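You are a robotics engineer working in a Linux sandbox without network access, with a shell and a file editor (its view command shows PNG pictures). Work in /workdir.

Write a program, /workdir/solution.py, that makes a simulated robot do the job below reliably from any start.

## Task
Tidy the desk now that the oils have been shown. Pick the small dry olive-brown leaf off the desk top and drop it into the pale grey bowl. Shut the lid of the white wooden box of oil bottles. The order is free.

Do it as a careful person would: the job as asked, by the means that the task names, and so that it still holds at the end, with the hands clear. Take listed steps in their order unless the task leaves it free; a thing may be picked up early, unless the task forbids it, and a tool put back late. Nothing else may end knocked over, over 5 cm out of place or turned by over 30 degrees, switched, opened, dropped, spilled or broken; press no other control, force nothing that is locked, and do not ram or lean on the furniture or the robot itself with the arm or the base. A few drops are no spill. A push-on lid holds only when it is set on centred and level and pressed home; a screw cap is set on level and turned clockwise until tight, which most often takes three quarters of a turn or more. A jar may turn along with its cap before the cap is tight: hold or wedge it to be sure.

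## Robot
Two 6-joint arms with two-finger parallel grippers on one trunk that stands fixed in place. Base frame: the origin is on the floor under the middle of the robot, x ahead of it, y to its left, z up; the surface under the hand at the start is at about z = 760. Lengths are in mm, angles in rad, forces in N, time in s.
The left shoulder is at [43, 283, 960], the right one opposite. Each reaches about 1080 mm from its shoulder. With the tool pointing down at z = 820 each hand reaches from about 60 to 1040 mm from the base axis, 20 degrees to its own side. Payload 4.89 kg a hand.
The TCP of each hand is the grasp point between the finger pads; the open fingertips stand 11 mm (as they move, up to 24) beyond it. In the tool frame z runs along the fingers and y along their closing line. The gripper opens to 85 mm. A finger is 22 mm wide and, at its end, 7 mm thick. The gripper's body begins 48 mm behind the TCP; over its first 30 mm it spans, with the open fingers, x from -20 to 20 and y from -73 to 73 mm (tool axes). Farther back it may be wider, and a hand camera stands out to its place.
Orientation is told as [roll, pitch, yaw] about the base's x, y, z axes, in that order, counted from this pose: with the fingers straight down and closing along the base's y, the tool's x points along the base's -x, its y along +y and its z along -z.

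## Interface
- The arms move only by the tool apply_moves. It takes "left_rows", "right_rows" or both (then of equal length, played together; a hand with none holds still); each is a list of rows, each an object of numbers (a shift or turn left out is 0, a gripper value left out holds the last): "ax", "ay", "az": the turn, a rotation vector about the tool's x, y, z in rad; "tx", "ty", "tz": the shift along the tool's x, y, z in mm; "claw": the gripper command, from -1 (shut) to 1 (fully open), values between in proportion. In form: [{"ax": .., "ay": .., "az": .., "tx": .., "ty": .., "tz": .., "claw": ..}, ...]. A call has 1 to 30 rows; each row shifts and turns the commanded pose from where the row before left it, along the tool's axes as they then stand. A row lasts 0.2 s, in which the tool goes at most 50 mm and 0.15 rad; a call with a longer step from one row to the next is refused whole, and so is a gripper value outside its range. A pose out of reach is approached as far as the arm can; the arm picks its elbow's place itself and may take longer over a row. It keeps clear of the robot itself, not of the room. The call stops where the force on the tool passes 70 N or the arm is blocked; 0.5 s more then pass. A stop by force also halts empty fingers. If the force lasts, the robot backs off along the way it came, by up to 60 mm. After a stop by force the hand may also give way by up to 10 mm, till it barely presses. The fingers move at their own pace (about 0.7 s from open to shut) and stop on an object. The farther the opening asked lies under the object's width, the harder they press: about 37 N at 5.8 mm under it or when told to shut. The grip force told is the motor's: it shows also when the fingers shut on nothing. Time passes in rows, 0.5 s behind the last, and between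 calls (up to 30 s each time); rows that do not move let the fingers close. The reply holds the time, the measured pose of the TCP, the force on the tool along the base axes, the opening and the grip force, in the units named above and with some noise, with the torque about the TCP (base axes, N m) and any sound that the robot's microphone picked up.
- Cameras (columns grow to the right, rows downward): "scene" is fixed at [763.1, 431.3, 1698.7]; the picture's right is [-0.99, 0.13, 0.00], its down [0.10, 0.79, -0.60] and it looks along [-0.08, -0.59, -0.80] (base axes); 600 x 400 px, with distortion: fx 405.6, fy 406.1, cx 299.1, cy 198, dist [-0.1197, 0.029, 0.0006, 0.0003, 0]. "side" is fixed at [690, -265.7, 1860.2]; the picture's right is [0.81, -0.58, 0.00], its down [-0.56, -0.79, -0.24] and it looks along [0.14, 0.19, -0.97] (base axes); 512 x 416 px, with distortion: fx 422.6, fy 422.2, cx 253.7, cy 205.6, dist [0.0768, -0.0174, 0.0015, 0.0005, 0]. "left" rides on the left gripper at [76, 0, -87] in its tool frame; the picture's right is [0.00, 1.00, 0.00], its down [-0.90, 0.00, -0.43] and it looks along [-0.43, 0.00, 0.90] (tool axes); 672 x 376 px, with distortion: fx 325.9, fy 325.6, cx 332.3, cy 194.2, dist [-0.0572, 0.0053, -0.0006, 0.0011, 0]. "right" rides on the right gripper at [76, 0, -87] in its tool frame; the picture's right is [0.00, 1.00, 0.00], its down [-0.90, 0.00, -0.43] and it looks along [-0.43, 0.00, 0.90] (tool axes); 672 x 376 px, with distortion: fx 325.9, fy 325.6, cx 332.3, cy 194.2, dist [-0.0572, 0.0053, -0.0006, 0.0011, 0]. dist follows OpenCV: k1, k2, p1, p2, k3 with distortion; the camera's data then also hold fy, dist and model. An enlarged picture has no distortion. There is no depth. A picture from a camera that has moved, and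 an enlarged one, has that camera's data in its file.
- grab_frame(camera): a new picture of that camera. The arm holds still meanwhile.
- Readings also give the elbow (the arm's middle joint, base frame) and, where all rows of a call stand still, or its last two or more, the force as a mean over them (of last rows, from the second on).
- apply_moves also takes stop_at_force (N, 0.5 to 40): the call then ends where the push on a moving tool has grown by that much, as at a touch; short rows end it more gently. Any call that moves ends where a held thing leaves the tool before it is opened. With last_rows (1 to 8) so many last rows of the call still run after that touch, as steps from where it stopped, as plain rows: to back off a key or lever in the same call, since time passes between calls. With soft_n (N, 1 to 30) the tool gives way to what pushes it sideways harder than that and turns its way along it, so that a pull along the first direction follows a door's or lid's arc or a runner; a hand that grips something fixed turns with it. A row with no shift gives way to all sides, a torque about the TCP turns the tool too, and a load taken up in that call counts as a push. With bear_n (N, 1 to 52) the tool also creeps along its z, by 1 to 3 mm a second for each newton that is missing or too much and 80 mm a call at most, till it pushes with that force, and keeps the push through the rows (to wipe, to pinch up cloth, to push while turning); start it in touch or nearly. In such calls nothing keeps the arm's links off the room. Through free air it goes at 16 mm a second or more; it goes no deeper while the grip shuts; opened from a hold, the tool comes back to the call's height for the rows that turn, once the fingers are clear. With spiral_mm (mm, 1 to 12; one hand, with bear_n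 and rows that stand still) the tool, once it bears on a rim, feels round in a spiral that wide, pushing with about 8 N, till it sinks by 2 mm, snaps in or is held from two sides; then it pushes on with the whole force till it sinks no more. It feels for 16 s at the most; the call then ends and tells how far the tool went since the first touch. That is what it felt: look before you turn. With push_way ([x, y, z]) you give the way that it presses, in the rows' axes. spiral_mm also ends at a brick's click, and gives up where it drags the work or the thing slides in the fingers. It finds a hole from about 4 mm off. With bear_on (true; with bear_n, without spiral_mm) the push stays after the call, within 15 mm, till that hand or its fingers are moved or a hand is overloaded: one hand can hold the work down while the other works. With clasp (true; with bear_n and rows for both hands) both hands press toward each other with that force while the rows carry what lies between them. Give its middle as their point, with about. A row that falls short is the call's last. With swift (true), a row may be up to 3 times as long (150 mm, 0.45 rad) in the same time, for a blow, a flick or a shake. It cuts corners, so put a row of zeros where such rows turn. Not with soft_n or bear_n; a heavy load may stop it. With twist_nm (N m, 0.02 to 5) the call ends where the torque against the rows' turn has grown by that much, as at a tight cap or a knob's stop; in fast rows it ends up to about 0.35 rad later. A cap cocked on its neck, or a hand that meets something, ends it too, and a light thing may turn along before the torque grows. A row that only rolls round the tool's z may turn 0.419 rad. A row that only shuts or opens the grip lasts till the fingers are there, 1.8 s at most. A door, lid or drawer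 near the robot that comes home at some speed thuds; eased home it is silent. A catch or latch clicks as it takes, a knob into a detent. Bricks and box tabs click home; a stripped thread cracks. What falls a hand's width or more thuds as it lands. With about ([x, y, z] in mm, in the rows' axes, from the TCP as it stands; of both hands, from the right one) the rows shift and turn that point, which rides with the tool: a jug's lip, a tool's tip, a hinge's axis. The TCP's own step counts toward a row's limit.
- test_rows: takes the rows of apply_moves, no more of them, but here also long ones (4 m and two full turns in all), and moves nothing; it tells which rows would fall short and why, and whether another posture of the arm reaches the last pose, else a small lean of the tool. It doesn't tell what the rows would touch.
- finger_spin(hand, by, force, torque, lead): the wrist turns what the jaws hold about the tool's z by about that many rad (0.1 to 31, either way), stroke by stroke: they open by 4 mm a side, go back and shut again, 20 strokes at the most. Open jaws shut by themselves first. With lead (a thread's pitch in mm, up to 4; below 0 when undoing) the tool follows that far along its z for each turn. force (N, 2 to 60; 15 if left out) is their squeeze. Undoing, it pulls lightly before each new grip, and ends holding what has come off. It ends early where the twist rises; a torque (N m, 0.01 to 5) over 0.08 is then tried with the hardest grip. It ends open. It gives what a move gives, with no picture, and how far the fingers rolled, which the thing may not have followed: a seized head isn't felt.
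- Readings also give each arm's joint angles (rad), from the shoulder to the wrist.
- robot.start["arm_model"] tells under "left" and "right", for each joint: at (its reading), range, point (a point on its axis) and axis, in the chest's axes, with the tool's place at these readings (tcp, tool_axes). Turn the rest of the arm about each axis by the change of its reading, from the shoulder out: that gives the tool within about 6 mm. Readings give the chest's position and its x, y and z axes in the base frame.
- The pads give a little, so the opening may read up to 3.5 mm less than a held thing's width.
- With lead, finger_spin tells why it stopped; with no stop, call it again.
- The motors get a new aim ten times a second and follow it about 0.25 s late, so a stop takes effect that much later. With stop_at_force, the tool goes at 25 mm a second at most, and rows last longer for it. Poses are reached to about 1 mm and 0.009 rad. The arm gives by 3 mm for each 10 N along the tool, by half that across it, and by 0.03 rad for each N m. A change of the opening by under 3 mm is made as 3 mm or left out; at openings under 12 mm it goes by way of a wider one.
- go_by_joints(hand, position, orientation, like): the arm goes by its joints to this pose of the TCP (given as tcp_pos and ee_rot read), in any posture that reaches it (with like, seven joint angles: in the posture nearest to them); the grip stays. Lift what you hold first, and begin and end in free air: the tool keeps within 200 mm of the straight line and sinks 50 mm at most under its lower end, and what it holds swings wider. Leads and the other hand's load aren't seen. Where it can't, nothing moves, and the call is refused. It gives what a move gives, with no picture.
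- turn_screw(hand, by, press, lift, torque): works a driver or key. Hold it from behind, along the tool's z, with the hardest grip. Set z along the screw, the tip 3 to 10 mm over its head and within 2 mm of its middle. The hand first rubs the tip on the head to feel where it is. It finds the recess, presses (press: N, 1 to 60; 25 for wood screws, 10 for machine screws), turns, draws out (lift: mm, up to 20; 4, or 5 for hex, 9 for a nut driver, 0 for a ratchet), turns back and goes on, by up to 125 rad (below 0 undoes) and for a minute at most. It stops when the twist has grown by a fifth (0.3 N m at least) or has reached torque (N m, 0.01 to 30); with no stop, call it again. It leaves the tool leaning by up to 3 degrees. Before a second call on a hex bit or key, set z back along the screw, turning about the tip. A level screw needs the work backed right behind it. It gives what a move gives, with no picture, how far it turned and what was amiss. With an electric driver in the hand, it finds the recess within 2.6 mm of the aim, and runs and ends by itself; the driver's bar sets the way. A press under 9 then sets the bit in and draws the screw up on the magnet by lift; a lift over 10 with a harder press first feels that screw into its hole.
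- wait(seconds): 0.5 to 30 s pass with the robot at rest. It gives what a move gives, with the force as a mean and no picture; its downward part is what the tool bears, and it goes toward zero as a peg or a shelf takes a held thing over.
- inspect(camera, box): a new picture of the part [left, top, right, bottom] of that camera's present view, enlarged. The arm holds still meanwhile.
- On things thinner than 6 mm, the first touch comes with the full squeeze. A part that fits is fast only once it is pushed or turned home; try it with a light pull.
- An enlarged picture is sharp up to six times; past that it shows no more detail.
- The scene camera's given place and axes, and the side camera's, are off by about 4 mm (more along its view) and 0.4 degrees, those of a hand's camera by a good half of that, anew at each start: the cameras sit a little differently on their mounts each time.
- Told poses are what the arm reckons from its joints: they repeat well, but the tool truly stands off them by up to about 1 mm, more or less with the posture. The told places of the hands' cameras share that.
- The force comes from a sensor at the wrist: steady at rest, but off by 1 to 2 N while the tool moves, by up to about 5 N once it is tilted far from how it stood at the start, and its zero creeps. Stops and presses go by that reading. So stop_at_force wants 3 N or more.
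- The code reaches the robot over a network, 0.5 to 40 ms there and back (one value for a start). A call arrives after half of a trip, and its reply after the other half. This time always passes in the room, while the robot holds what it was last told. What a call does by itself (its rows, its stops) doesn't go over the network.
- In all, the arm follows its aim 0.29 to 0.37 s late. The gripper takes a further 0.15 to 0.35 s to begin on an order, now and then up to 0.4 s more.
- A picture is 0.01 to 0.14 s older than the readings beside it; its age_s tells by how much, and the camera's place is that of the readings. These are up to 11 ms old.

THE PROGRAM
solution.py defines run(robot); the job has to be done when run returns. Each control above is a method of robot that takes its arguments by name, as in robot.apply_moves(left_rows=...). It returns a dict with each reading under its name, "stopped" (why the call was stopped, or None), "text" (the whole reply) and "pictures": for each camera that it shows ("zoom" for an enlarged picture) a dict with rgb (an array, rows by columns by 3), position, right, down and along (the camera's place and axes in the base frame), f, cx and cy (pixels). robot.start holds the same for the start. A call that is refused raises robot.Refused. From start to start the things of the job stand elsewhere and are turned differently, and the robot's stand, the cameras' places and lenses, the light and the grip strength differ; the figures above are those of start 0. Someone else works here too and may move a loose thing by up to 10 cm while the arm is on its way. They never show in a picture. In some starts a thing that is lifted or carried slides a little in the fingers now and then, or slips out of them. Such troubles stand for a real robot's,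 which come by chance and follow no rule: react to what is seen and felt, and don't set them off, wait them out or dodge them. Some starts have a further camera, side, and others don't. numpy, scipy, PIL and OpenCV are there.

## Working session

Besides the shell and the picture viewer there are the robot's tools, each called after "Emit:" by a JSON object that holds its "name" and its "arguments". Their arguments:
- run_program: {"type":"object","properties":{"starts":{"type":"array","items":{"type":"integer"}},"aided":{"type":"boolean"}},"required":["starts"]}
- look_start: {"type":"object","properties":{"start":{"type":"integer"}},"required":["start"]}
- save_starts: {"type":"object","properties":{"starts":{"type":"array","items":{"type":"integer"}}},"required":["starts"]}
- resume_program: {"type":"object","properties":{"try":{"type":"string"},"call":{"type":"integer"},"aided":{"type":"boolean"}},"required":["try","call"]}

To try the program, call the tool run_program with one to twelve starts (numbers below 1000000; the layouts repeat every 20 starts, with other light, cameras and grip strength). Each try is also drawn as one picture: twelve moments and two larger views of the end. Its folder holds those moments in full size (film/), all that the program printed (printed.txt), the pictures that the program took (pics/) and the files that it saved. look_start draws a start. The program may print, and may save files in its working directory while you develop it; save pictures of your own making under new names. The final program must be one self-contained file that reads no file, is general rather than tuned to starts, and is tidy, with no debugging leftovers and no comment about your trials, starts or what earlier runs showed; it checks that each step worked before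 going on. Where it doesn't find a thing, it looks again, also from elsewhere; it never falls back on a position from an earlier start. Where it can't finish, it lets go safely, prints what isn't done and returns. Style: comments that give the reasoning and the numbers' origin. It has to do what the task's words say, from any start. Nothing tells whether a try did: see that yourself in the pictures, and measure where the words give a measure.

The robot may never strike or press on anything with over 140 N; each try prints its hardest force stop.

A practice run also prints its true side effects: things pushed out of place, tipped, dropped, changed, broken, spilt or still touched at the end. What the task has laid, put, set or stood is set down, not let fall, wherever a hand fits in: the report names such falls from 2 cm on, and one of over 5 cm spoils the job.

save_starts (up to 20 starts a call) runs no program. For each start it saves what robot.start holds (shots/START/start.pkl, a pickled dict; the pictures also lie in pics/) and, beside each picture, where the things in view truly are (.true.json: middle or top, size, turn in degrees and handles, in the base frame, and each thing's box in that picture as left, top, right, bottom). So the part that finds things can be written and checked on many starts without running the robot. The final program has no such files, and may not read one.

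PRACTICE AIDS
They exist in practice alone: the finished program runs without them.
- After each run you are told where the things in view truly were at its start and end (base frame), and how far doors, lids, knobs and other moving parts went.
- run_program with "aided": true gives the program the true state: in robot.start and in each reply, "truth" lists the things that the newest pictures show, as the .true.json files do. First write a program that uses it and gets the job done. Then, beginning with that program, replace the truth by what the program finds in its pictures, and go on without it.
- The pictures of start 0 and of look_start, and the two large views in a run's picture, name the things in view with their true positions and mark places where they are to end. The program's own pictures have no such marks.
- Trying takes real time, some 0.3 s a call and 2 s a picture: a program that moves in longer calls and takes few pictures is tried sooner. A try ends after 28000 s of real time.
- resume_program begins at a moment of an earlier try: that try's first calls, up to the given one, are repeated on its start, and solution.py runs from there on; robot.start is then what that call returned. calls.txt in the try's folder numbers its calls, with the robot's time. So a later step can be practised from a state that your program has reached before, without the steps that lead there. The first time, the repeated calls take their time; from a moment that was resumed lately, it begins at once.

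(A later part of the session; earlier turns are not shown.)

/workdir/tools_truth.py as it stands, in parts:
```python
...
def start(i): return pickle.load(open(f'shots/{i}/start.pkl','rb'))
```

View /workdir/v/scene0.png

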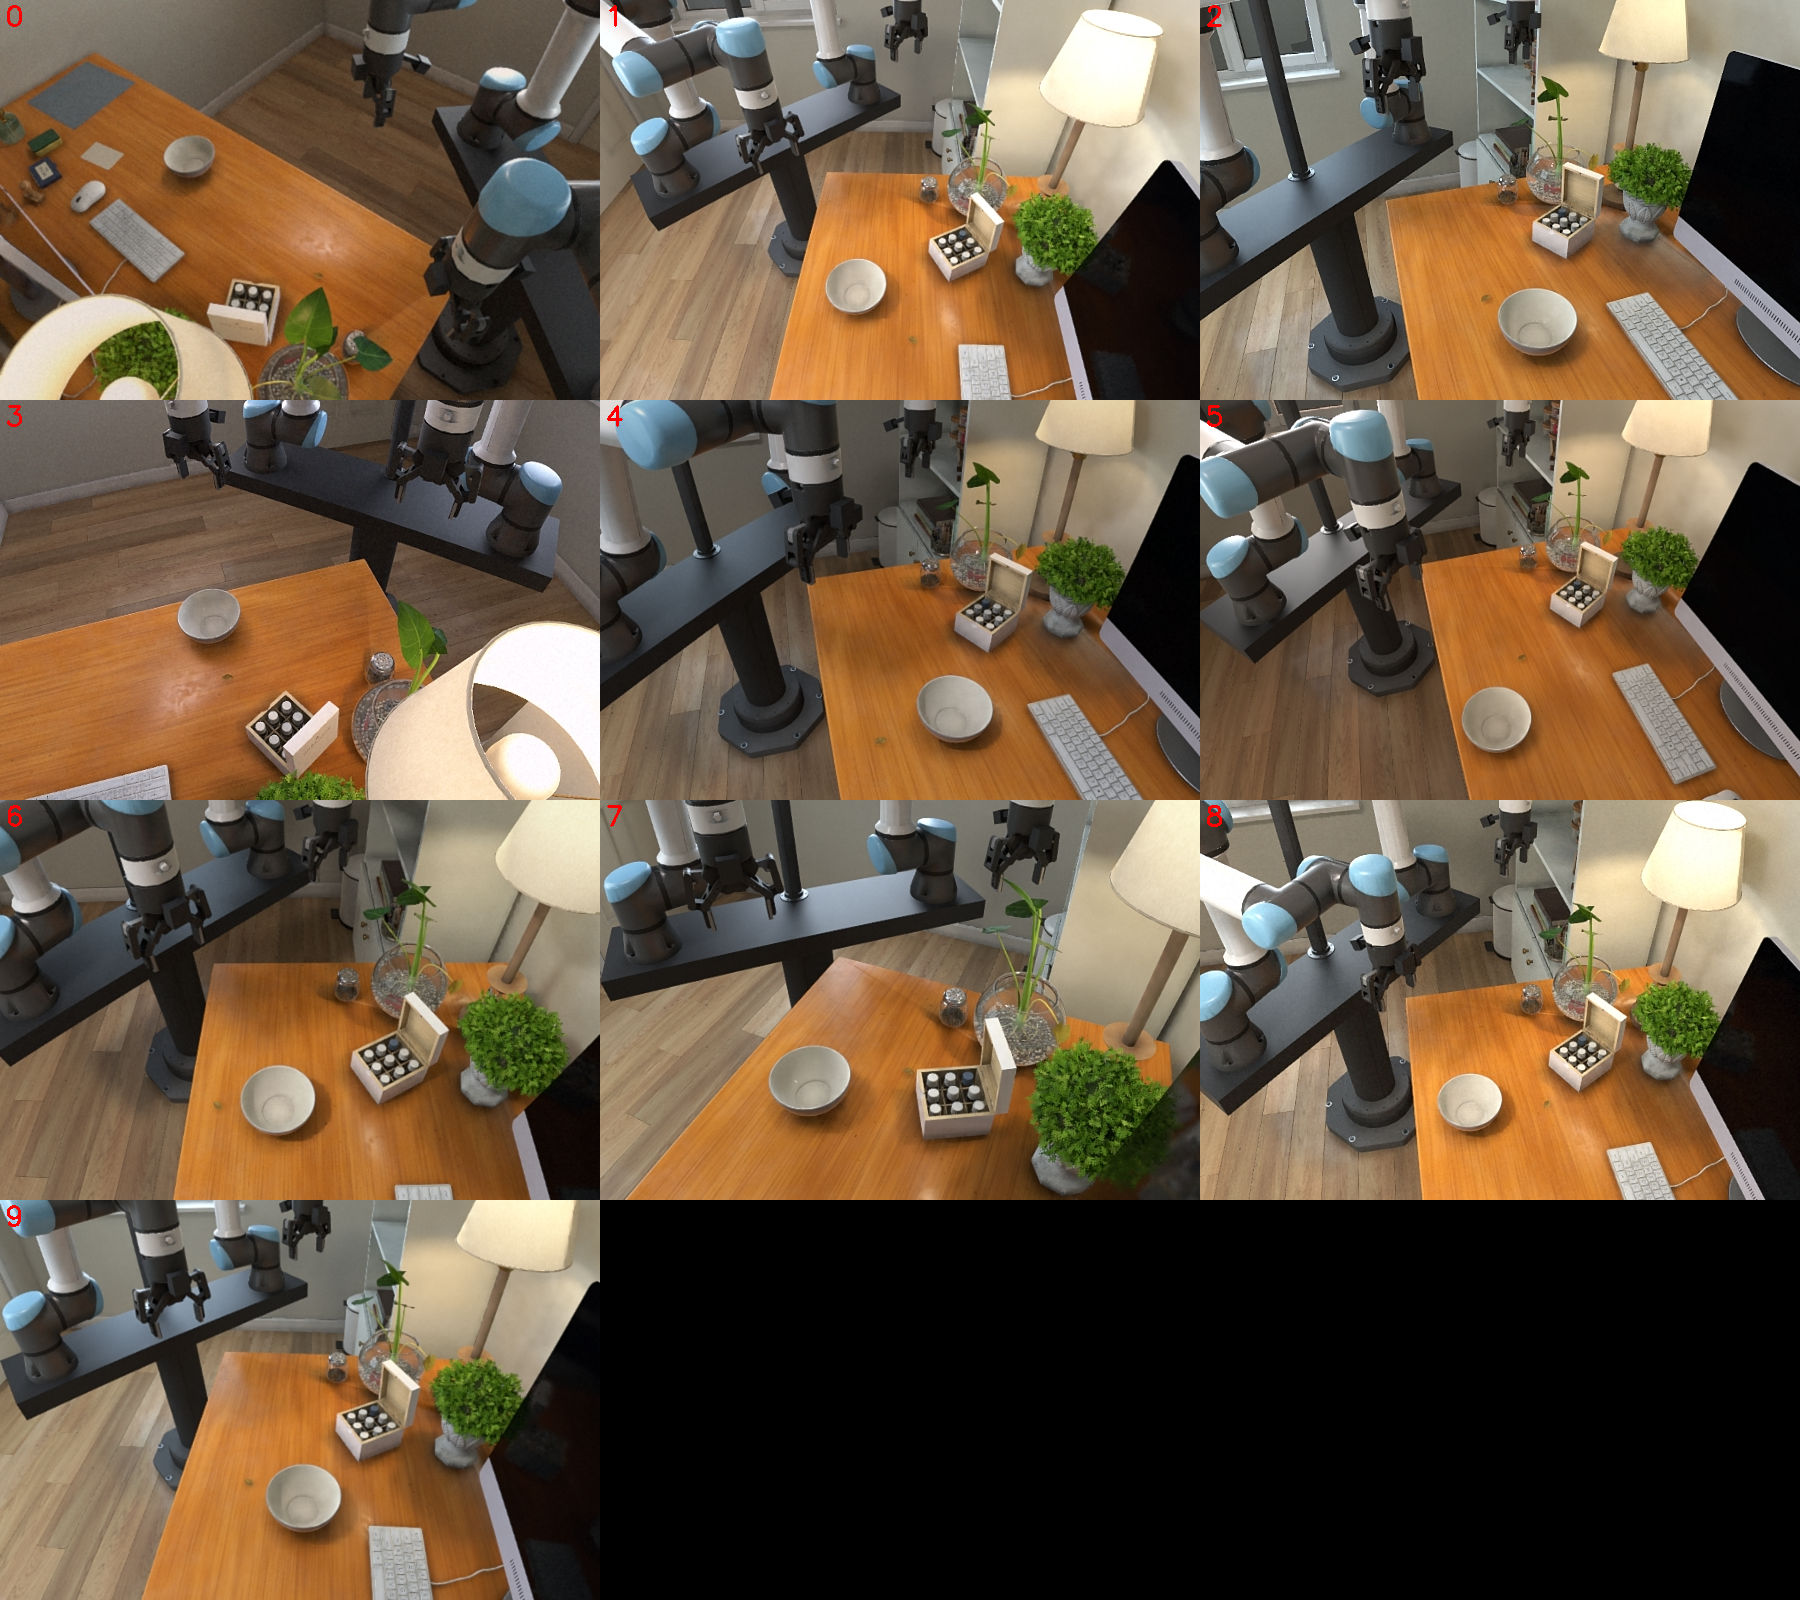

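View /workdir/v/right0.png

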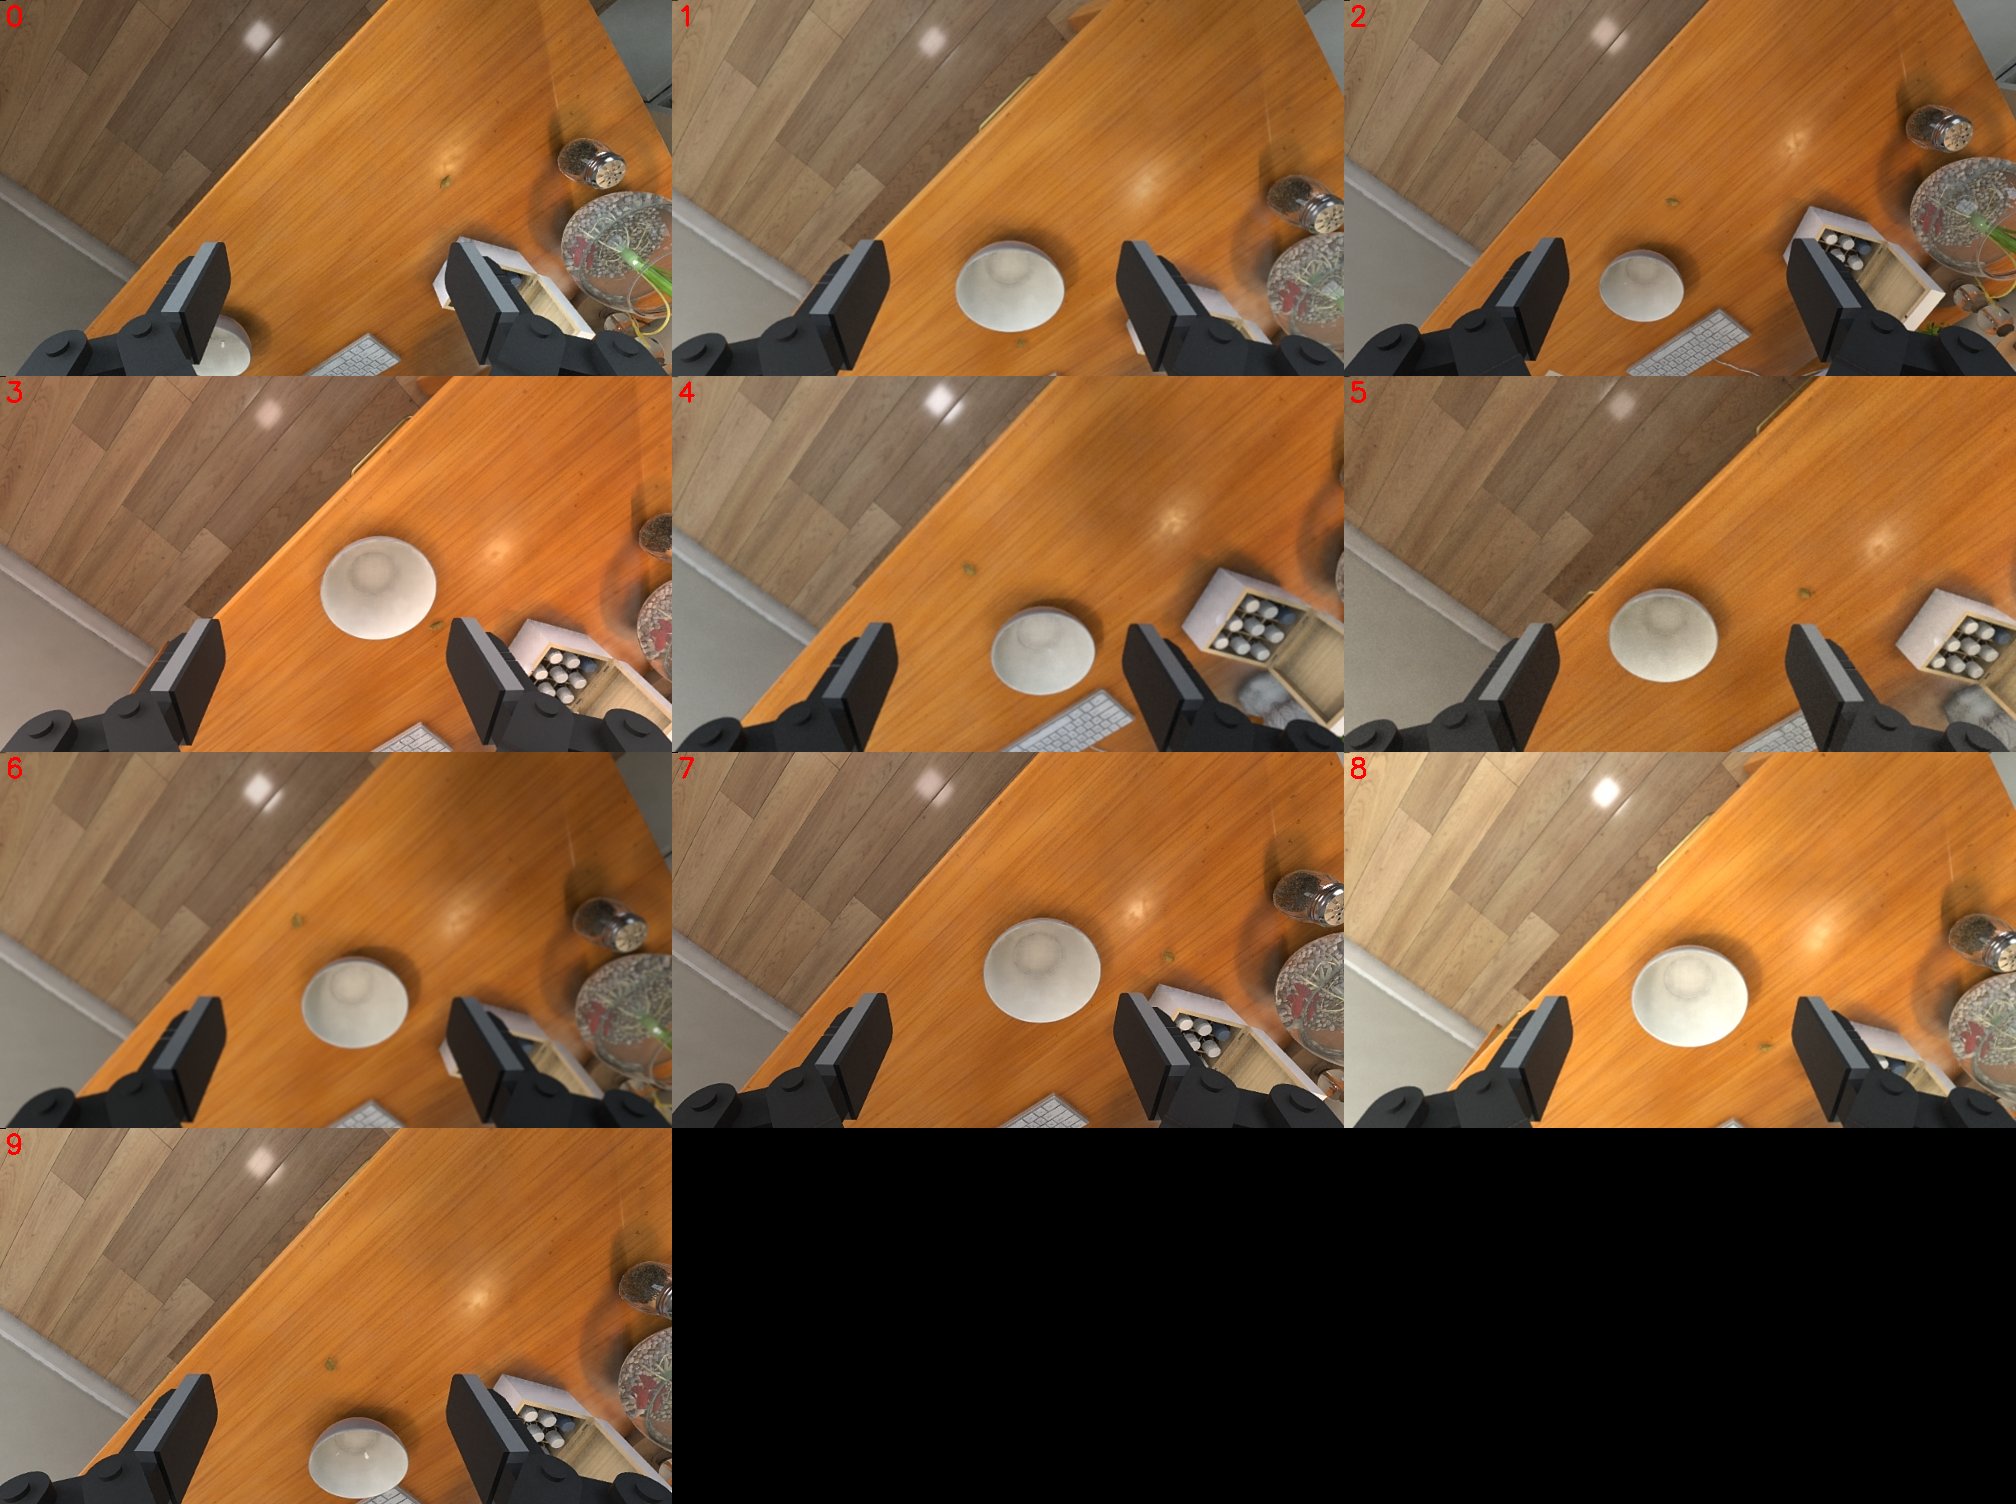

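View /workdir/v/side0.png

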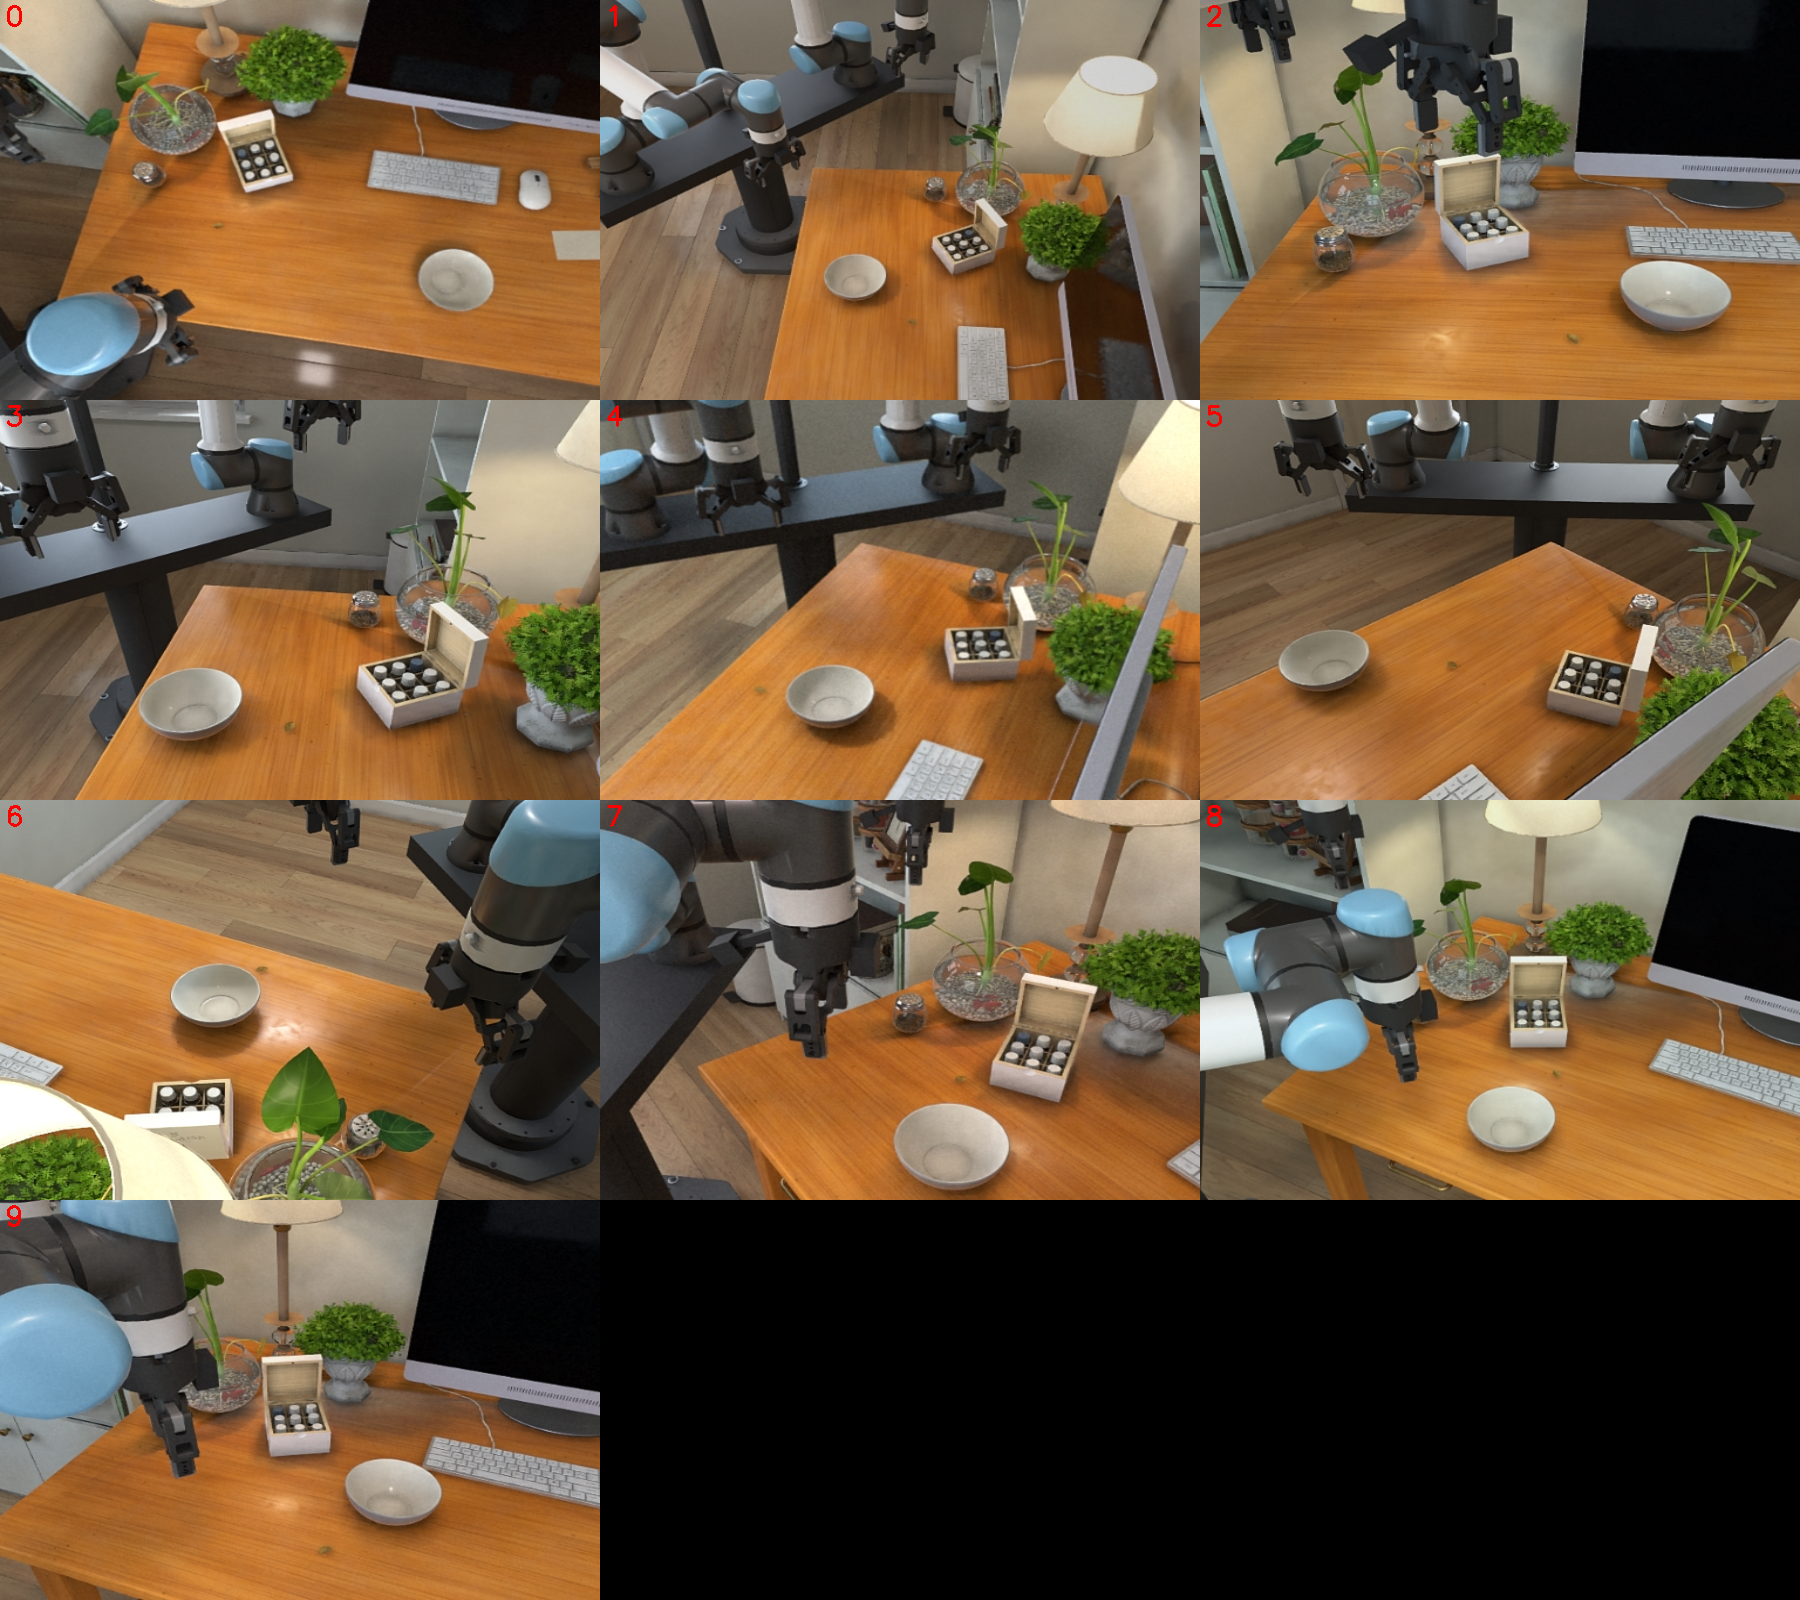

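```bash
cd /workdir; cat > lib.py <<'E'
import numpy as np, cv2
from scipy.spatial.transform import Rotation as Rot
DOWN=np.diag([-1.,1.,-1.])
def rv(v): return Rot.from_rotvec(v).as_matrix()
def unit(v): v=np.asarray(v,float); return v/np.linalg.norm(v)
def rot_of(e): return Rot.from_euler('xyz',e).as_matrix()@DOWN
class Kin:
    def __init__(s,start,hand='right'):
        m=start['arm_model'][hand]
        s.o=np.array(start['chest position']); 
        s.idx=[0,1,3,4,5,6]
        s.at=np.array(m['at'])[s.idx]; s.pt=np.array(m['point'])[s.idx]+s.o; s.ax=np.array([unit(m['axis'][i]) for i in s.idx])
        s.rng=np.array(m['range'])[s.idx]
        s.p0=np.array(m['tcp'])+s.o; s.R0=Rot.from_matrix(np.array(m['tool_axes']).T).as_matrix()
    def fk(s,q):
        R=np.eye(3); t=np.zeros(3); P=[];A=[]
        for k in range(6):
            P.append(R@s.pt[k]+t); A.append(R@s.ax[k])
            r=rv(s.ax[k]*(q[k]-s.at[k])); t=t+R@(s.pt[k]-r@s.pt[k]); R=R@r
        return R@s.p0+t,R@s.R0,np.array(P),np.array(A)
    def ik(s,p,R,q=None):
        q=np.array(s.at if q is None else q,float)
        for it in range(80):
            p1,R1,P,A=s.fk(q)
            e=np.r_[p-p1,300*Rot.from_matrix(R@R1.T).as_rotvec()]
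            if np.linalg.norm(e)<0.3: return q,True
            J=np.vstack([np.cross(A,p1-P).T,300*A.T])
            dq=J.T@np.linalg.solve(J@J.T+100*np.eye(6),e)
            q=np.clip(q+dq*min(1,0.3/np.abs(dq).max()),s.rng[:,0],s.rng[:,1])
        return q,False
def tool(az,tilt,spin=0):
    "fingers lean by tilt toward azimuth az; spin about the tool's z; spin 0: camera on the side away from az"
    return rv([0,0,az])@rv([0,-tilt,0])@DOWN@rv([0,0,spin])
E
python3 -c "
from lib import *; from tools_truth import *
K=Kin(start(0))
np.set_printoptions(precision=2,suppress=True)
print(tool(0,0.5))
for p in [(981,-185,775),(894,5,775),(919,-125,775),(890,-30,775),(993,-461,800),(993,-461,880)]:
    az=np.arctan2(p[1]+420,p[0]-60)
    print(p,[(t,np.round(K.ik(np.array(p),tool(az,np.radians(t)))[0][2],2) if K.ik(np.array(p),tool(az,np.radians(t)))[1] else None) for t in (0,5,10,15,20,25,30)])
for p in [(925,165,930),(890,200,930),(855,235,930),(900,60,850),(855,165,930)]:
  for azd in (-17,0,15,30,45):
    az=np.radians(azd)
    print(p,azd,[(t,float(np.round(K.ik(np.array(p),tool(az,np.radians(t)))[0][2],2)) if K.ik(np.array(p),tool(az,np.radians(t)))[1] else None) for t in (20,30,40,50,60,70,80)])
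"
```

```text
[[-0.88  0.    0.48]
 [ 0.    1.    0.  ]
 [-0.48  0.   -0.88]]
(981, -185, 775) [(0, None), (5, None), (10, np.float64(0.4)), (15, np.float64(0.59)), (20, np.float64(0.73)), (25, np.float64(0.84)), (30, np.float64(0.92))]
(894, 5, 775) [(0, None), (5, np.float64(0.32)), (10, np.float64(0.55)), (15, np.float64(0.71)), (20, np.float64(0.83)), (25, np.float64(0.92)), (30, np.float64(1.0))]
(919, -125, 775) [(0, np.float64(0.41)), (5, np.float64(0.62)), (10, np.float64(0.77)), (15, np.float64(0.88)), (20, np.float64(0.98)), (25, np.float64(1.07)), (30, np.float64(1.14))]
(890, -30, 775) [(0, np.float64(0.28)), (5, np.float64(0.54)), (10, np.float64(0.7)), (15, np.float64(0.83)), (20, np.float64(0.94)), (25, np.float64(1.02)), (30, np.float64(1.09))]
(993, -461, 800) [(0, None), (5, np.float64(0.32)), (10, np.float64(0.56)), (15, np.float64(0.72)), (20, np.float64(0.84)), (25, np.float64(0.93)), (30, np.float64(1.01))]
(993, -461, 880) [(0, None), (5, None), (10, np.float64(0.46)), (15, np.float64(0.65)), (20, np.float64(0.79)), (25, np.float64(0.9)), (30, np.float64(0.99))]
(925, 165, 930) -17 [(20, None), (30, None), (40, None), (50, None), (60, None), (70, None), (80, None)]
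(925, 165, 930) 0 [(20, None), (30, None), (40, None), (50, None), (60, 0.23), (70, 0.12), (80, None)]
(925, 165, 930) 15 [(20, None), (30, None), (40, 0.09), (50, 0.45), (60, 0.55), (70, 0.54), (80, 0.43)]
(925, 165, 930) 30 [(20, None), (30, None), (40, 0.31), (50, 0.56), (60, 0.65), (70, 0.66), (80, 0.58)]
(925, 165, 930) 45 [(20, None), (30, None), (40, 0.29), (50, 0.55), (60, 0.64), (70, 0.64), (80, 0.55)]
(890, 200, 930) -17 [(20, None), (30, None), (40, None), (50, None), (60, None), (70, None), (80, None)]
(890, 200, 930) 0 [(20, None), (30, None), (40, None), (50, 0.16), (60, 0.29), (70, 0.19), (80, None)]
(890, 200, 930) 15 [(20, None), (30, None), (40, 0.25), (50, 0.5), (60, 0.59), (70, 0.58), (80, 0.47)]
(890, 200, 930) 30 [(20, None), (30, None), (40, 0.41), (50, 0.62), (60, 0.7), (70, 0.71), (80, 0.64)]
(890, 200, 930) 45 [(20, None), (30, None), (40, 0.42), (50, 0.63), (60, 0.71), (70, 0.72), (80, 0.64)]
(855, 235, 930) -17 [(20, None), (30, None), (40, None), (50, None), (60, None), (70, None), (80, None)]
(855, 235, 930) 0 [(20, None), (30, None), (40, None), (50, 0.18), (60, 0.29), (70, 0.18), (80, None)]
(855, 235, 930) 15 [(20, None), (30, None), (40, 0.31), (50, 0.52), (60, 0.6), (70, 0.59), (80, 0.48)]
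(855, 235, 930) 30 [(20, None), (30, None), (40, 0.46), (50, 0.65), (60, 0.73), (70, 0.74), (80, 0.67)]
(855, 235, 930) 45 [(20, None), (30, None), (40, 0.49), (50, 0.68), (60, 0.76), (70, 0.76), (80, 0.69)]
(900, 60, 850) -17 [(20, 0.24), (30, 0.53), (40, 0.67), (50, 0.73), (60, 0.72), (70, 0.63), (80, 0.38)]
(900, 60, 850) 0 [(20, 0.45), (30, 0.7), (40, 0.84), (50, 0.92), (60, 0.93), (70, 0.89), (80, 0.77)]
(900, 60, 850) 15 [(20, 0.54), (30, 0.78), (40, 0.93), (50, 1.02), (60, 1.04), (70, 1.02), (80, 0.94)]
(900, 60, 850) 30 [(20, 0.57), (30, 0.81), (40, 0.97), (50, 1.06), (60, 1.09), (70, 1.07), (80, 0.99)]
(900, 60, 850) 45 [(20, 0.54), (30, 0.79), (40, 0.95), (50, 1.04), (60, 1.07), (70, 1.04), (80, 0.95)]
(855, 165, 930) -17 [(20, None), (30, None), (40, 0.24), (50, 0.41), (60, 0.45), (70, 0.34), (80, None)]
(855, 165, 930) 0 [(20, None), (30, 0.36), (40, 0.6), (50, 0.72), (60, 0.76), (70, 0.73), (80, 0.61)]
(855, 165, 930) 15 [(20, None), (30, 0.53), (40, 0.75), (50, 0.87), (60, 0.92), (70, 0.91), (80, 0.85)]
(855, 165, 930) 30 [(20, None), (30, 0.6), (40, 0.81), (50, 0.94), (60, 1.0), (70, 1.0), (80, 0.95)]
(855, 165, 930) 45 [(20, None), (30, 0.6), (40, 0.82), (50, 0.94), (60, 1.0), (70, 1.01), (80, 0.95)]
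```

```bash
cd /workdir; cat >> lib.py <<'E'

class Arm:
    def __init__(s,robot):
        s.r=robot; s.last=robot.start; s.claw=1.0
    @property
    def p(s): return np.array(s.last['right_tcp_pos'],float)
    @property
    def R(s): return rot_of(s.last['right_ee_rot'])
    def rows(s,poses,step=40,turn=0.12,claw=None):
        p,R=s.p,s.R; rows=[]
        for q,Q in poses:
            q=np.array(q,float); w=Rot.from_matrix(R.T@Q).as_rotvec()
            n=max(1,int(np.ceil(max(np.linalg.norm(q-p)/step,np.linalg.norm(w)/turn))))
            d=(q-p)/n
            for k in range(n):
                t=R.T@d; a=w/n
                row=dict(tx=t[0],ty=t[1],tz=t[2],ax=a[0],ay=a[1],az=a[2])
                row={k:float(v) for k,v in row.items()}
                if claw is not None: row['claw']=claw
                rows.append(row); R=R@rv(a)
            p=q
        return rows
    def go(s,poses,step=40,turn=0.12,claw=None,**kw):
        rows=s.rows(poses,step,turn,claw)
        for k in range(0,len(rows),30):
            s.last=s.r.apply_moves(right_rows=rows[k:k+30],**kw)
            if s.last['stopped']: break
        l=s.last
        print('t',l['time_s'],'p',l['right_tcp_pos'],'want',np.round(poses[-1][0],1),'rot err %.3f'%np.linalg.norm(Rot.from_matrix(s.R.T@poses[-1][1]).as_rotvec()),'F',l['right_contact_force'],'w',l['right_width'],l['right_gripper_force'],l['stopped'],list(l.get('pictures',{})))
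        return s.last
    def grip(s,c):
        s.last=s.r.apply_moves(right_rows=[{'claw':c}]); print('grip',c,s.last['right_width'],s.last['right_gripper_force'],s.last['right_contact_force'],s.last['right_tcp_pos']); return s.last
def project(pic,P):
    d=np.atleast_2d(P)-pic['position']; z=d@pic['along']; x=d@pic['right']/z; y=d@pic['down']/z
    k1,k2,p1,p2,k3=pic.get('dist',np.zeros(5)) if pic.get('dist') is not None else np.zeros(5)
    r2=x*x+y*y; g=1+r2*(k1+r2*(k2+r2*k3))
    xd=x*g+2*p1*x*y+p2*(r2+2*x*x); yd=y*g+p1*(r2+2*y*y)+2*p2*x*y
    return np.stack([pic['cx']+pic['f']*xd,pic['cy']+pic.get('fy',pic['f'])*yd],-1)
E
cat > solution.py <<'E'
import sys; sys.path.insert(0,'/workdir')
import os
print(os.getcwd(), os.path.exists('/workdir/lib.py'))
from lib import *
def run(robot):
    A=Arm(robot)
    T={t['name']:t for t in robot.start['truth']} if isinstance(robot.start['truth'],list) else robot.start['truth']
    print(T.keys())
    def zoom(P,h):
        pic=robot.grab_frame(camera='right')['pictures']['right']
        u,v=project(pic,np.array(P,float))[0]
        r=robot.inspect(camera='right',box=[int(u-h),int(v-h),int(u+h),int(v+h)])
        z=r['pictures']['zoom']; print([int(u-h),int(v-h),int(u+h),int(v+h)],{k:(v if k!='rgb' else v.shape) for k,v in z.items()})
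    r=A.go([((720,-150,1150),tool(0.4,0.0))]); print(r['text'])
    zoom((830,80,840),90)
    A.go([((740,-130,1000),tool(1.0,0.35))])
    zoom((830,80,840),120)
    A.go([((760,20,1080),tool(0.5,0.35))],claw=-1)
    zoom((830,80,840),120)
    A.go([((655,-12,1000),tool(0.5,0.0)),((655,-12,860),tool(0.5,0.0))],claw=0)
    zoom((655,-12,762),40)
    A.go([((655,-12,800),tool(0.5,0.0))],claw=-0.3)
    zoom((655,-12,762),60)
    robot.inspect(camera='side',box=[60,0,330,260])
    print(robot.test_rows(right_rows=[{'tx':-500}]))
E
python3 - <<'E'
src=open('/workdir/solution.py').read()
body=src[src.index('def run'):]
open('/workdir/body.py','w').write(body)
E
cat > mk.sh <<'E'
#!/bin/bash
cat lib.py ${1:-body.py} > solution.py
E
chmod +x mk.sh; ./mk.sh
```

```text
(no output)
```

Emit:
{"name": "run_program", "arguments": {"starts": [0], "aided": true}}

```text
start 0: the program crashed; ended at 4 s after 6 calls; force stops 0; side effects: none; picture: runs/002_start0/film.png
truly, at the start (base frame, mm): dry leaf middle [655.0, -12.0, 762.0], turned -26.0 degrees; slop bowl middle [978.0, -418.0, 794.0], turned 45.0 degrees; oil box lid middle [850.0, 140.0, 883.0], turned to 86.1 degrees (shut 0.0, open 108.0); taro plant middle [715.0, 272.0, 957.0], turned -45.0 degrees; shaker lid middle [610.0, 187.0, 830.0], turned -35.0 degrees; fish food shaker middle [610.0, 187.0, 797.0], turned -35.0 degrees; fish bowl middle [735.0, 267.0, 839.0], turned -45.0 degrees; lamp button middle [906.0, 331.0, 1180.0], slid to -0.0 (shut 0.0, open 3.0); bottle cap middle [809.0, 111.0, 816.0], turned 0.0 degrees; bottle cap middle [799.0, 79.0, 816.0], turned 3.0 degrees; bottle cap middle [788.0, 49.0, 816.0], turned 15.0 degrees
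truly, at the end (base frame, mm): dry leaf middle [655.0, -12.0, 762.0], turned -26.0 degrees; slop bowl middle [978.0, -418.0, 794.0], turned 45.0 degrees; oil box lid middle [850.0, 140.0, 883.0], turned to 86.1 degrees (shut 0.0, open 108.0); taro plant middle [715.0, 272.0, 957.0], turned -45.0 degrees; bottle cap middle [820.0, 35.0, 816.0], turned 10.0 degrees; bottle cap middle [788.0, 49.0, 816.0], turned 15.0 degrees; bottle cap middle [851.0, 24.0, 816.0], turned -17.0 degrees; oil bottle middle [820.0, 35.0, 793.0], turned 10.0 degrees; oil bottle middle [788.0, 49.0, 793.0], turned 15.0 degrees; bottle cap middle [799.0, 79.0, 816.0], turned 3.0 degrees; oil bottle middle [851.0, 24.0, 793.0], turned -17.0 degrees; bottle cap middle [828.0, 71.0, 816.0], turned -39.0 degrees; bottle cap middle [862.0, 61.0, 816.0], turned -4.0 degrees; shaker lid middle [610.0, 187.0, 830.0], turned -35.0 degrees; oil bottle middle [799.0, 79.0, 793.0], turned 3.0 degrees; oil bottle middle [828.0, 71.0, 793.0], turned -39.0 degrees
truly, parts that move: oil box lid turns from 0 (shut) to 108 (open) degrees: 86.1 at the start, 86.1 to 86.1 on the way, 86.1 at the end; lamp button slides from 0 (shut) to 3 (open) mm: -0 at the start, -0 to -0 on the way, -0 at the end
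dict_keys(['dry leaf', 'slop bowl', 'oil box lid', 'taro plant', 'shaker lid', 'fish food shaker', 'fish bowl', 'lamp button', 'bottle cap'])
t 1.7 p [720.3, -150.3, 1149.7] want [ 720 -150 1150] rot err 0.006 F [0.0, 0.4, 0.7] w 85.2 0.0 None []
time_s: 1.7
left_tcp_pos: [511.7, 228.5, 1109.7]
left_ee_rot: [0.005, 0.002, -0.007]
left_contact_force: [0.5, -0.2, 0.0]
left_wrist_torque: [0.01, 0.07, 0.01]
left_width: 85.2
left_gripper_force: 0.1
left_joint angles: [0.127, -0.042, 0.0, 1.695, 1.651, 1.576, 0.12]
left_elbow: [42.0, 415.3, 1385.0]
right_tcp_pos: [720.3, -150.3, 1149.7]
right_ee_rot: [0.005, 0.002, 0.403]
right_contact_force: [0.0, 0.4, 0.7]
right_wrist_torque: [-0.07, 0.02, -0.01]
right_width: 85.2
right_gripper_force: 0.0
right_joint angles: [0.197, 0.529, 0.0, 0.874, 1.4, 1.567, -0.206]
right_elbow: [269.0, -371.0, 1327.0]
right joints allow a turn about the tool's z of: [3.142, -2.793]
chest position: [0.1, 0.0, 960.1]
chest axes: [[1.0, 0.0001, 0.0], [-0.0001, 1.0, 0.0], [0.0, 0.0, 1.0]]
[356, 152, 536, 332] {'position': array([ 651.2, -180.5, 1235.9]), 'right': array([-0.3937,  0.9192,  0.0055]), 'down': array([0.8317, 0.3537, 0.428 ]), 'along': array([ 0.3915,  0.1731, -0.9038]), 'f': 662.9, 'cx': 98.1, 'cy': 87.5, 'age_s': 0.029, 'rgb': (378, 672, 3)}
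t 3.7 p [740.7, -130.2, 1000.3] want [ 740 -130 1000] rot err 0.007 F [-0.5, 0.3, -0.9] w 85.2 0.1 None []
Traceback (most recent call last):
  File "solution.py", line 84, in run
    zoom((830,80,840),120)
    ~~~~^^^^^^^^^^^^^^^^^^
  File "solution.py", line 79, in zoom
    r=robot.inspect(camera='right',box=[int(u-h),int(v-h),int(u+h),int(v+h)])
Refused: 377 is not a number from 0 to 376
```

```bash
cd /workdir; python3 - <<'E'
s=open('body.py').read()
s=s.replace("box=[int(u-h),int(v-h),int(u+h),int(v+h)])\n","box=[max(0,int(u-h*1.6)),max(0,int(v-h)),min(672,int(u+h*1.6)),min(376,int(v+h))])\n")
open('body.py','w').write(s)
E
./mk.sh; ls runs/002_start0 runs/002_start0/*/; cat runs/002_start0/calls.txt | cut -c1-200
```

```text
runs/002_start0:
calls.txt
film
film.png
pics
printed.txt
solution.py

runs/002_start0/film/:
00_0s.png
01_0s.png
02_0s.png
03_0s.png
04_0s.png
05_0s.png
06_4s.png
07_4s.png
08_4s.png
09_4s.png
10_4s.png
11_4s.png

runs/002_start0/pics/:
000_left.json
000_left.png
000_right.json
000_right.png
000_scene.json
000_scene.png
000_side.json
000_side.png
002_right.json
002_right.png
003_zoom.json
003_zoom.png
005_right.json
005_right.png
1 1.7 s apply_moves
2 1.7 s grab_frame
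3 1.8 s inspect
4 3.7 s apply_moves
5 3.7 s grab_frame
```

Emit:
{"name": "run_program", "arguments": {"starts": [0], "aided": true}}

```text
start 0: the program ran to its end; ended at 9 s after 17 calls; force stops 0; side effects: none; picture: runs/003_start0/film.png
truly, at the start (base frame, mm): dry leaf middle [655.0, -12.0, 762.0], turned -26.0 degrees; slop bowl middle [978.0, -418.0, 794.0], turned 45.0 degrees; oil box lid middle [850.0, 140.0, 883.0], turned to 86.1 degrees (shut 0.0, open 108.0); taro plant middle [715.0, 272.0, 957.0], turned -45.0 degrees; shaker lid middle [610.0, 187.0, 830.0], turned -35.0 degrees; fish food shaker middle [610.0, 187.0, 797.0], turned -35.0 degrees; fish bowl middle [735.0, 267.0, 839.0], turned -45.0 degrees; lamp button middle [906.0, 331.0, 1180.0], slid to -0.0 (shut 0.0, open 3.0); bottle cap middle [809.0, 111.0, 816.0], turned 0.0 degrees; bottle cap middle [799.0, 79.0, 816.0], turned 3.0 degrees; bottle cap middle [788.0, 49.0, 816.0], turned 15.0 degrees
truly, at the end (base frame, mm): dry leaf middle [655.0, -12.0, 762.0], turned -26.0 degrees; slop bowl middle [978.0, -418.0, 794.0], turned 45.0 degrees; oil box lid middle [850.0, 140.0, 883.0], turned to 86.1 degrees (shut 0.0, open 108.0); oil bottle middle [788.0, 49.0, 793.0], turned 15.0 degrees; bottle cap middle [788.0, 49.0, 816.0], turned 15.0 degrees; oil bottle middle [799.0, 79.0, 793.0], turned 3.0 degrees; bottle cap middle [799.0, 79.0, 816.0], turned 3.0 degrees; oil bottle middle [820.0, 35.0, 793.0], turned 10.0 degrees; bottle cap middle [820.0, 35.0, 816.0], turned 10.0 degrees; oil bottle middle [828.0, 71.0, 793.0], turned -39.0 degrees; bottle cap middle [828.0, 71.0, 816.0], turned -39.0 degrees; oil box middle [829.0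, 71.0, 791.0], turned -17.0 degrees; oil bottle middle [809.0, 111.0, 793.0], turned 0.0 degrees; bottle cap middle [809.0, 111.0, 816.0], turned 0.0 degrees; oil bottle middle [851.0, 24.0, 793.0], turned -17.0 degrees; bottle cap middle [851.0, 24.0, 816.0], turned -17.0 degrees
truly, parts that move: oil box lid turns from 0 (shut) to 108 (open) degrees: 86.1 at the start, 86.1 to 86.1 on the way, 86.1 at the end; lamp button slides from 0 (shut) to 3 (open) mm: -0 at the start, -0 to -0 on the way, -0 at the end
e from here)', 'right hand would fall short': 'row 1 (row 1: joint 3 at its end (1 is at the shoulder); short by 296.0 mm and 0.0 rad; no clear posture reaches the last pose from here)', 'truth': [{'name': 'dry leaf', 'centre': [655.0, -12.0, 762.0], 'size': [24.0, 12.0, 3.0], 'yaw': -26.0, 'tilt': 0, 'foot_top_z': [760.0, 763.0]}, {'name': 'slop bowl', 'centre': [978.0, -418.0, 794.0], 'size': [150.0, 148.0, 68.0], 'yaw': 45.0, 'tilt': 0, 'foot_top_z': [760.0, 828.0]}, {'name': 'oil box lid', 'centre': [850.0, 140.0, 883.0], 'handles': [[848.0, 132.0, 943.0]], 'moves': 'turns', 'axis': [-0.96, 0.29, 0.0], 'pivot': [847.0, 128.0, 822.0], 'now': 86.1, 'shut_open': [0.0, 108.0]}, {'name': 'oil bottle', 'centre': [788.0, 49.0, 793.0], 'size': [25.0, 25.0, 56.0], 'yaw': 15.0, 'tilt': 0, 'foot_top_z': [765.0, 821.0]}, {'name': 'bottle cap', 'centre': [788.0, 49.0, 816.0], 'size': [21.0, 21.0, 17.0], 'yaw': 15.0, 'tilt': 0, 'foot_top_z': [807.0, 825.0]}, {'name': 'oil bottle', 'centre': [799.0, 79.0, 793.0], 'size': [25.0, 25.0, 56.0], 'yaw': 3.0, 'tilt': 0, 'foot_top_z': [765.0, 821.0]}, {'name': 'bottle cap', 'centre': [799.0, 79.0, 816.0], 'size': [21.0, 21.0, 17.0], 'yaw': 3.0, 'tilt': 0, 'foot_top_z': [807.0, 825.0]}, {'name': 'oil bottle', 'centre': [820.0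, 35.0, 793.0], 'size': [25.0, 25.0, 56.0], 'yaw': 10.0, 'tilt': 0, 'foot_top_z': [765.0, 821.0]}, {'name': 'bottle cap', 'centre': [820.0, 35.0, 816.0], 'size': [21.0, 21.0, 17.0], 'yaw': 10.0, 'tilt': 0, 'foot_top_z': [807.0, 825.0]}, {'name': 'oil bottle', 'centre': [828.0, 71.0, 793.0], 'size': [25.0, 25.0, 56.0], 'yaw': -39.0, 'tilt': 0, 'foot_top_z': [765.0, 821.0]}, {'name': 'bottle cap', 'centre': [828.0, 71.0, 816.0], 'size': [21.0, 21.0, 17.0], 'yaw': -39.0, 'tilt': 0, 'foot_top_z': [807.0, 825.0]}, {'name': 'oil box', 'centre': [829.0, 71.0, 791.0], 'size': [112.0, 120.0, 62.0], 'yaw': -17.0, 'tilt': 0, 'foot_top_z': [760.0, 822.0]}, {'name': 'oil bottle', 'centre': [809.0, 111.0, 793.0], 'size': [25.0, 25.0, 56.0], 'yaw': 0.0, 'tilt': 0, 'foot_top_z': [765.0, 821.0]}, {'name': 'bottle cap', 'centre': [809.0, 111.0, 816.0], 'size': [21.0, 21.0, 17.0], 'yaw': 0.0, 'tilt': 0, 'foot_top_z': [807.0, 825.0]}, {'name': 'oil bottle', 'centre': [851.0, 24.0, 793.0], 'size': [25.0, 25.0, 56.0], 'yaw': -17.0, 'tilt': 0, 'foot_top_z': [765.0, 821.0]}, {'name': 'bottle cap', 'centre': [851.0, 24.0, 816.0], 'size': [21.0, 21.0, 17.0], 'yaw': -17.0, 'tilt': 0, 'foot_top_z': [807.0, 825.0]}], 'pictures': {}}
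```

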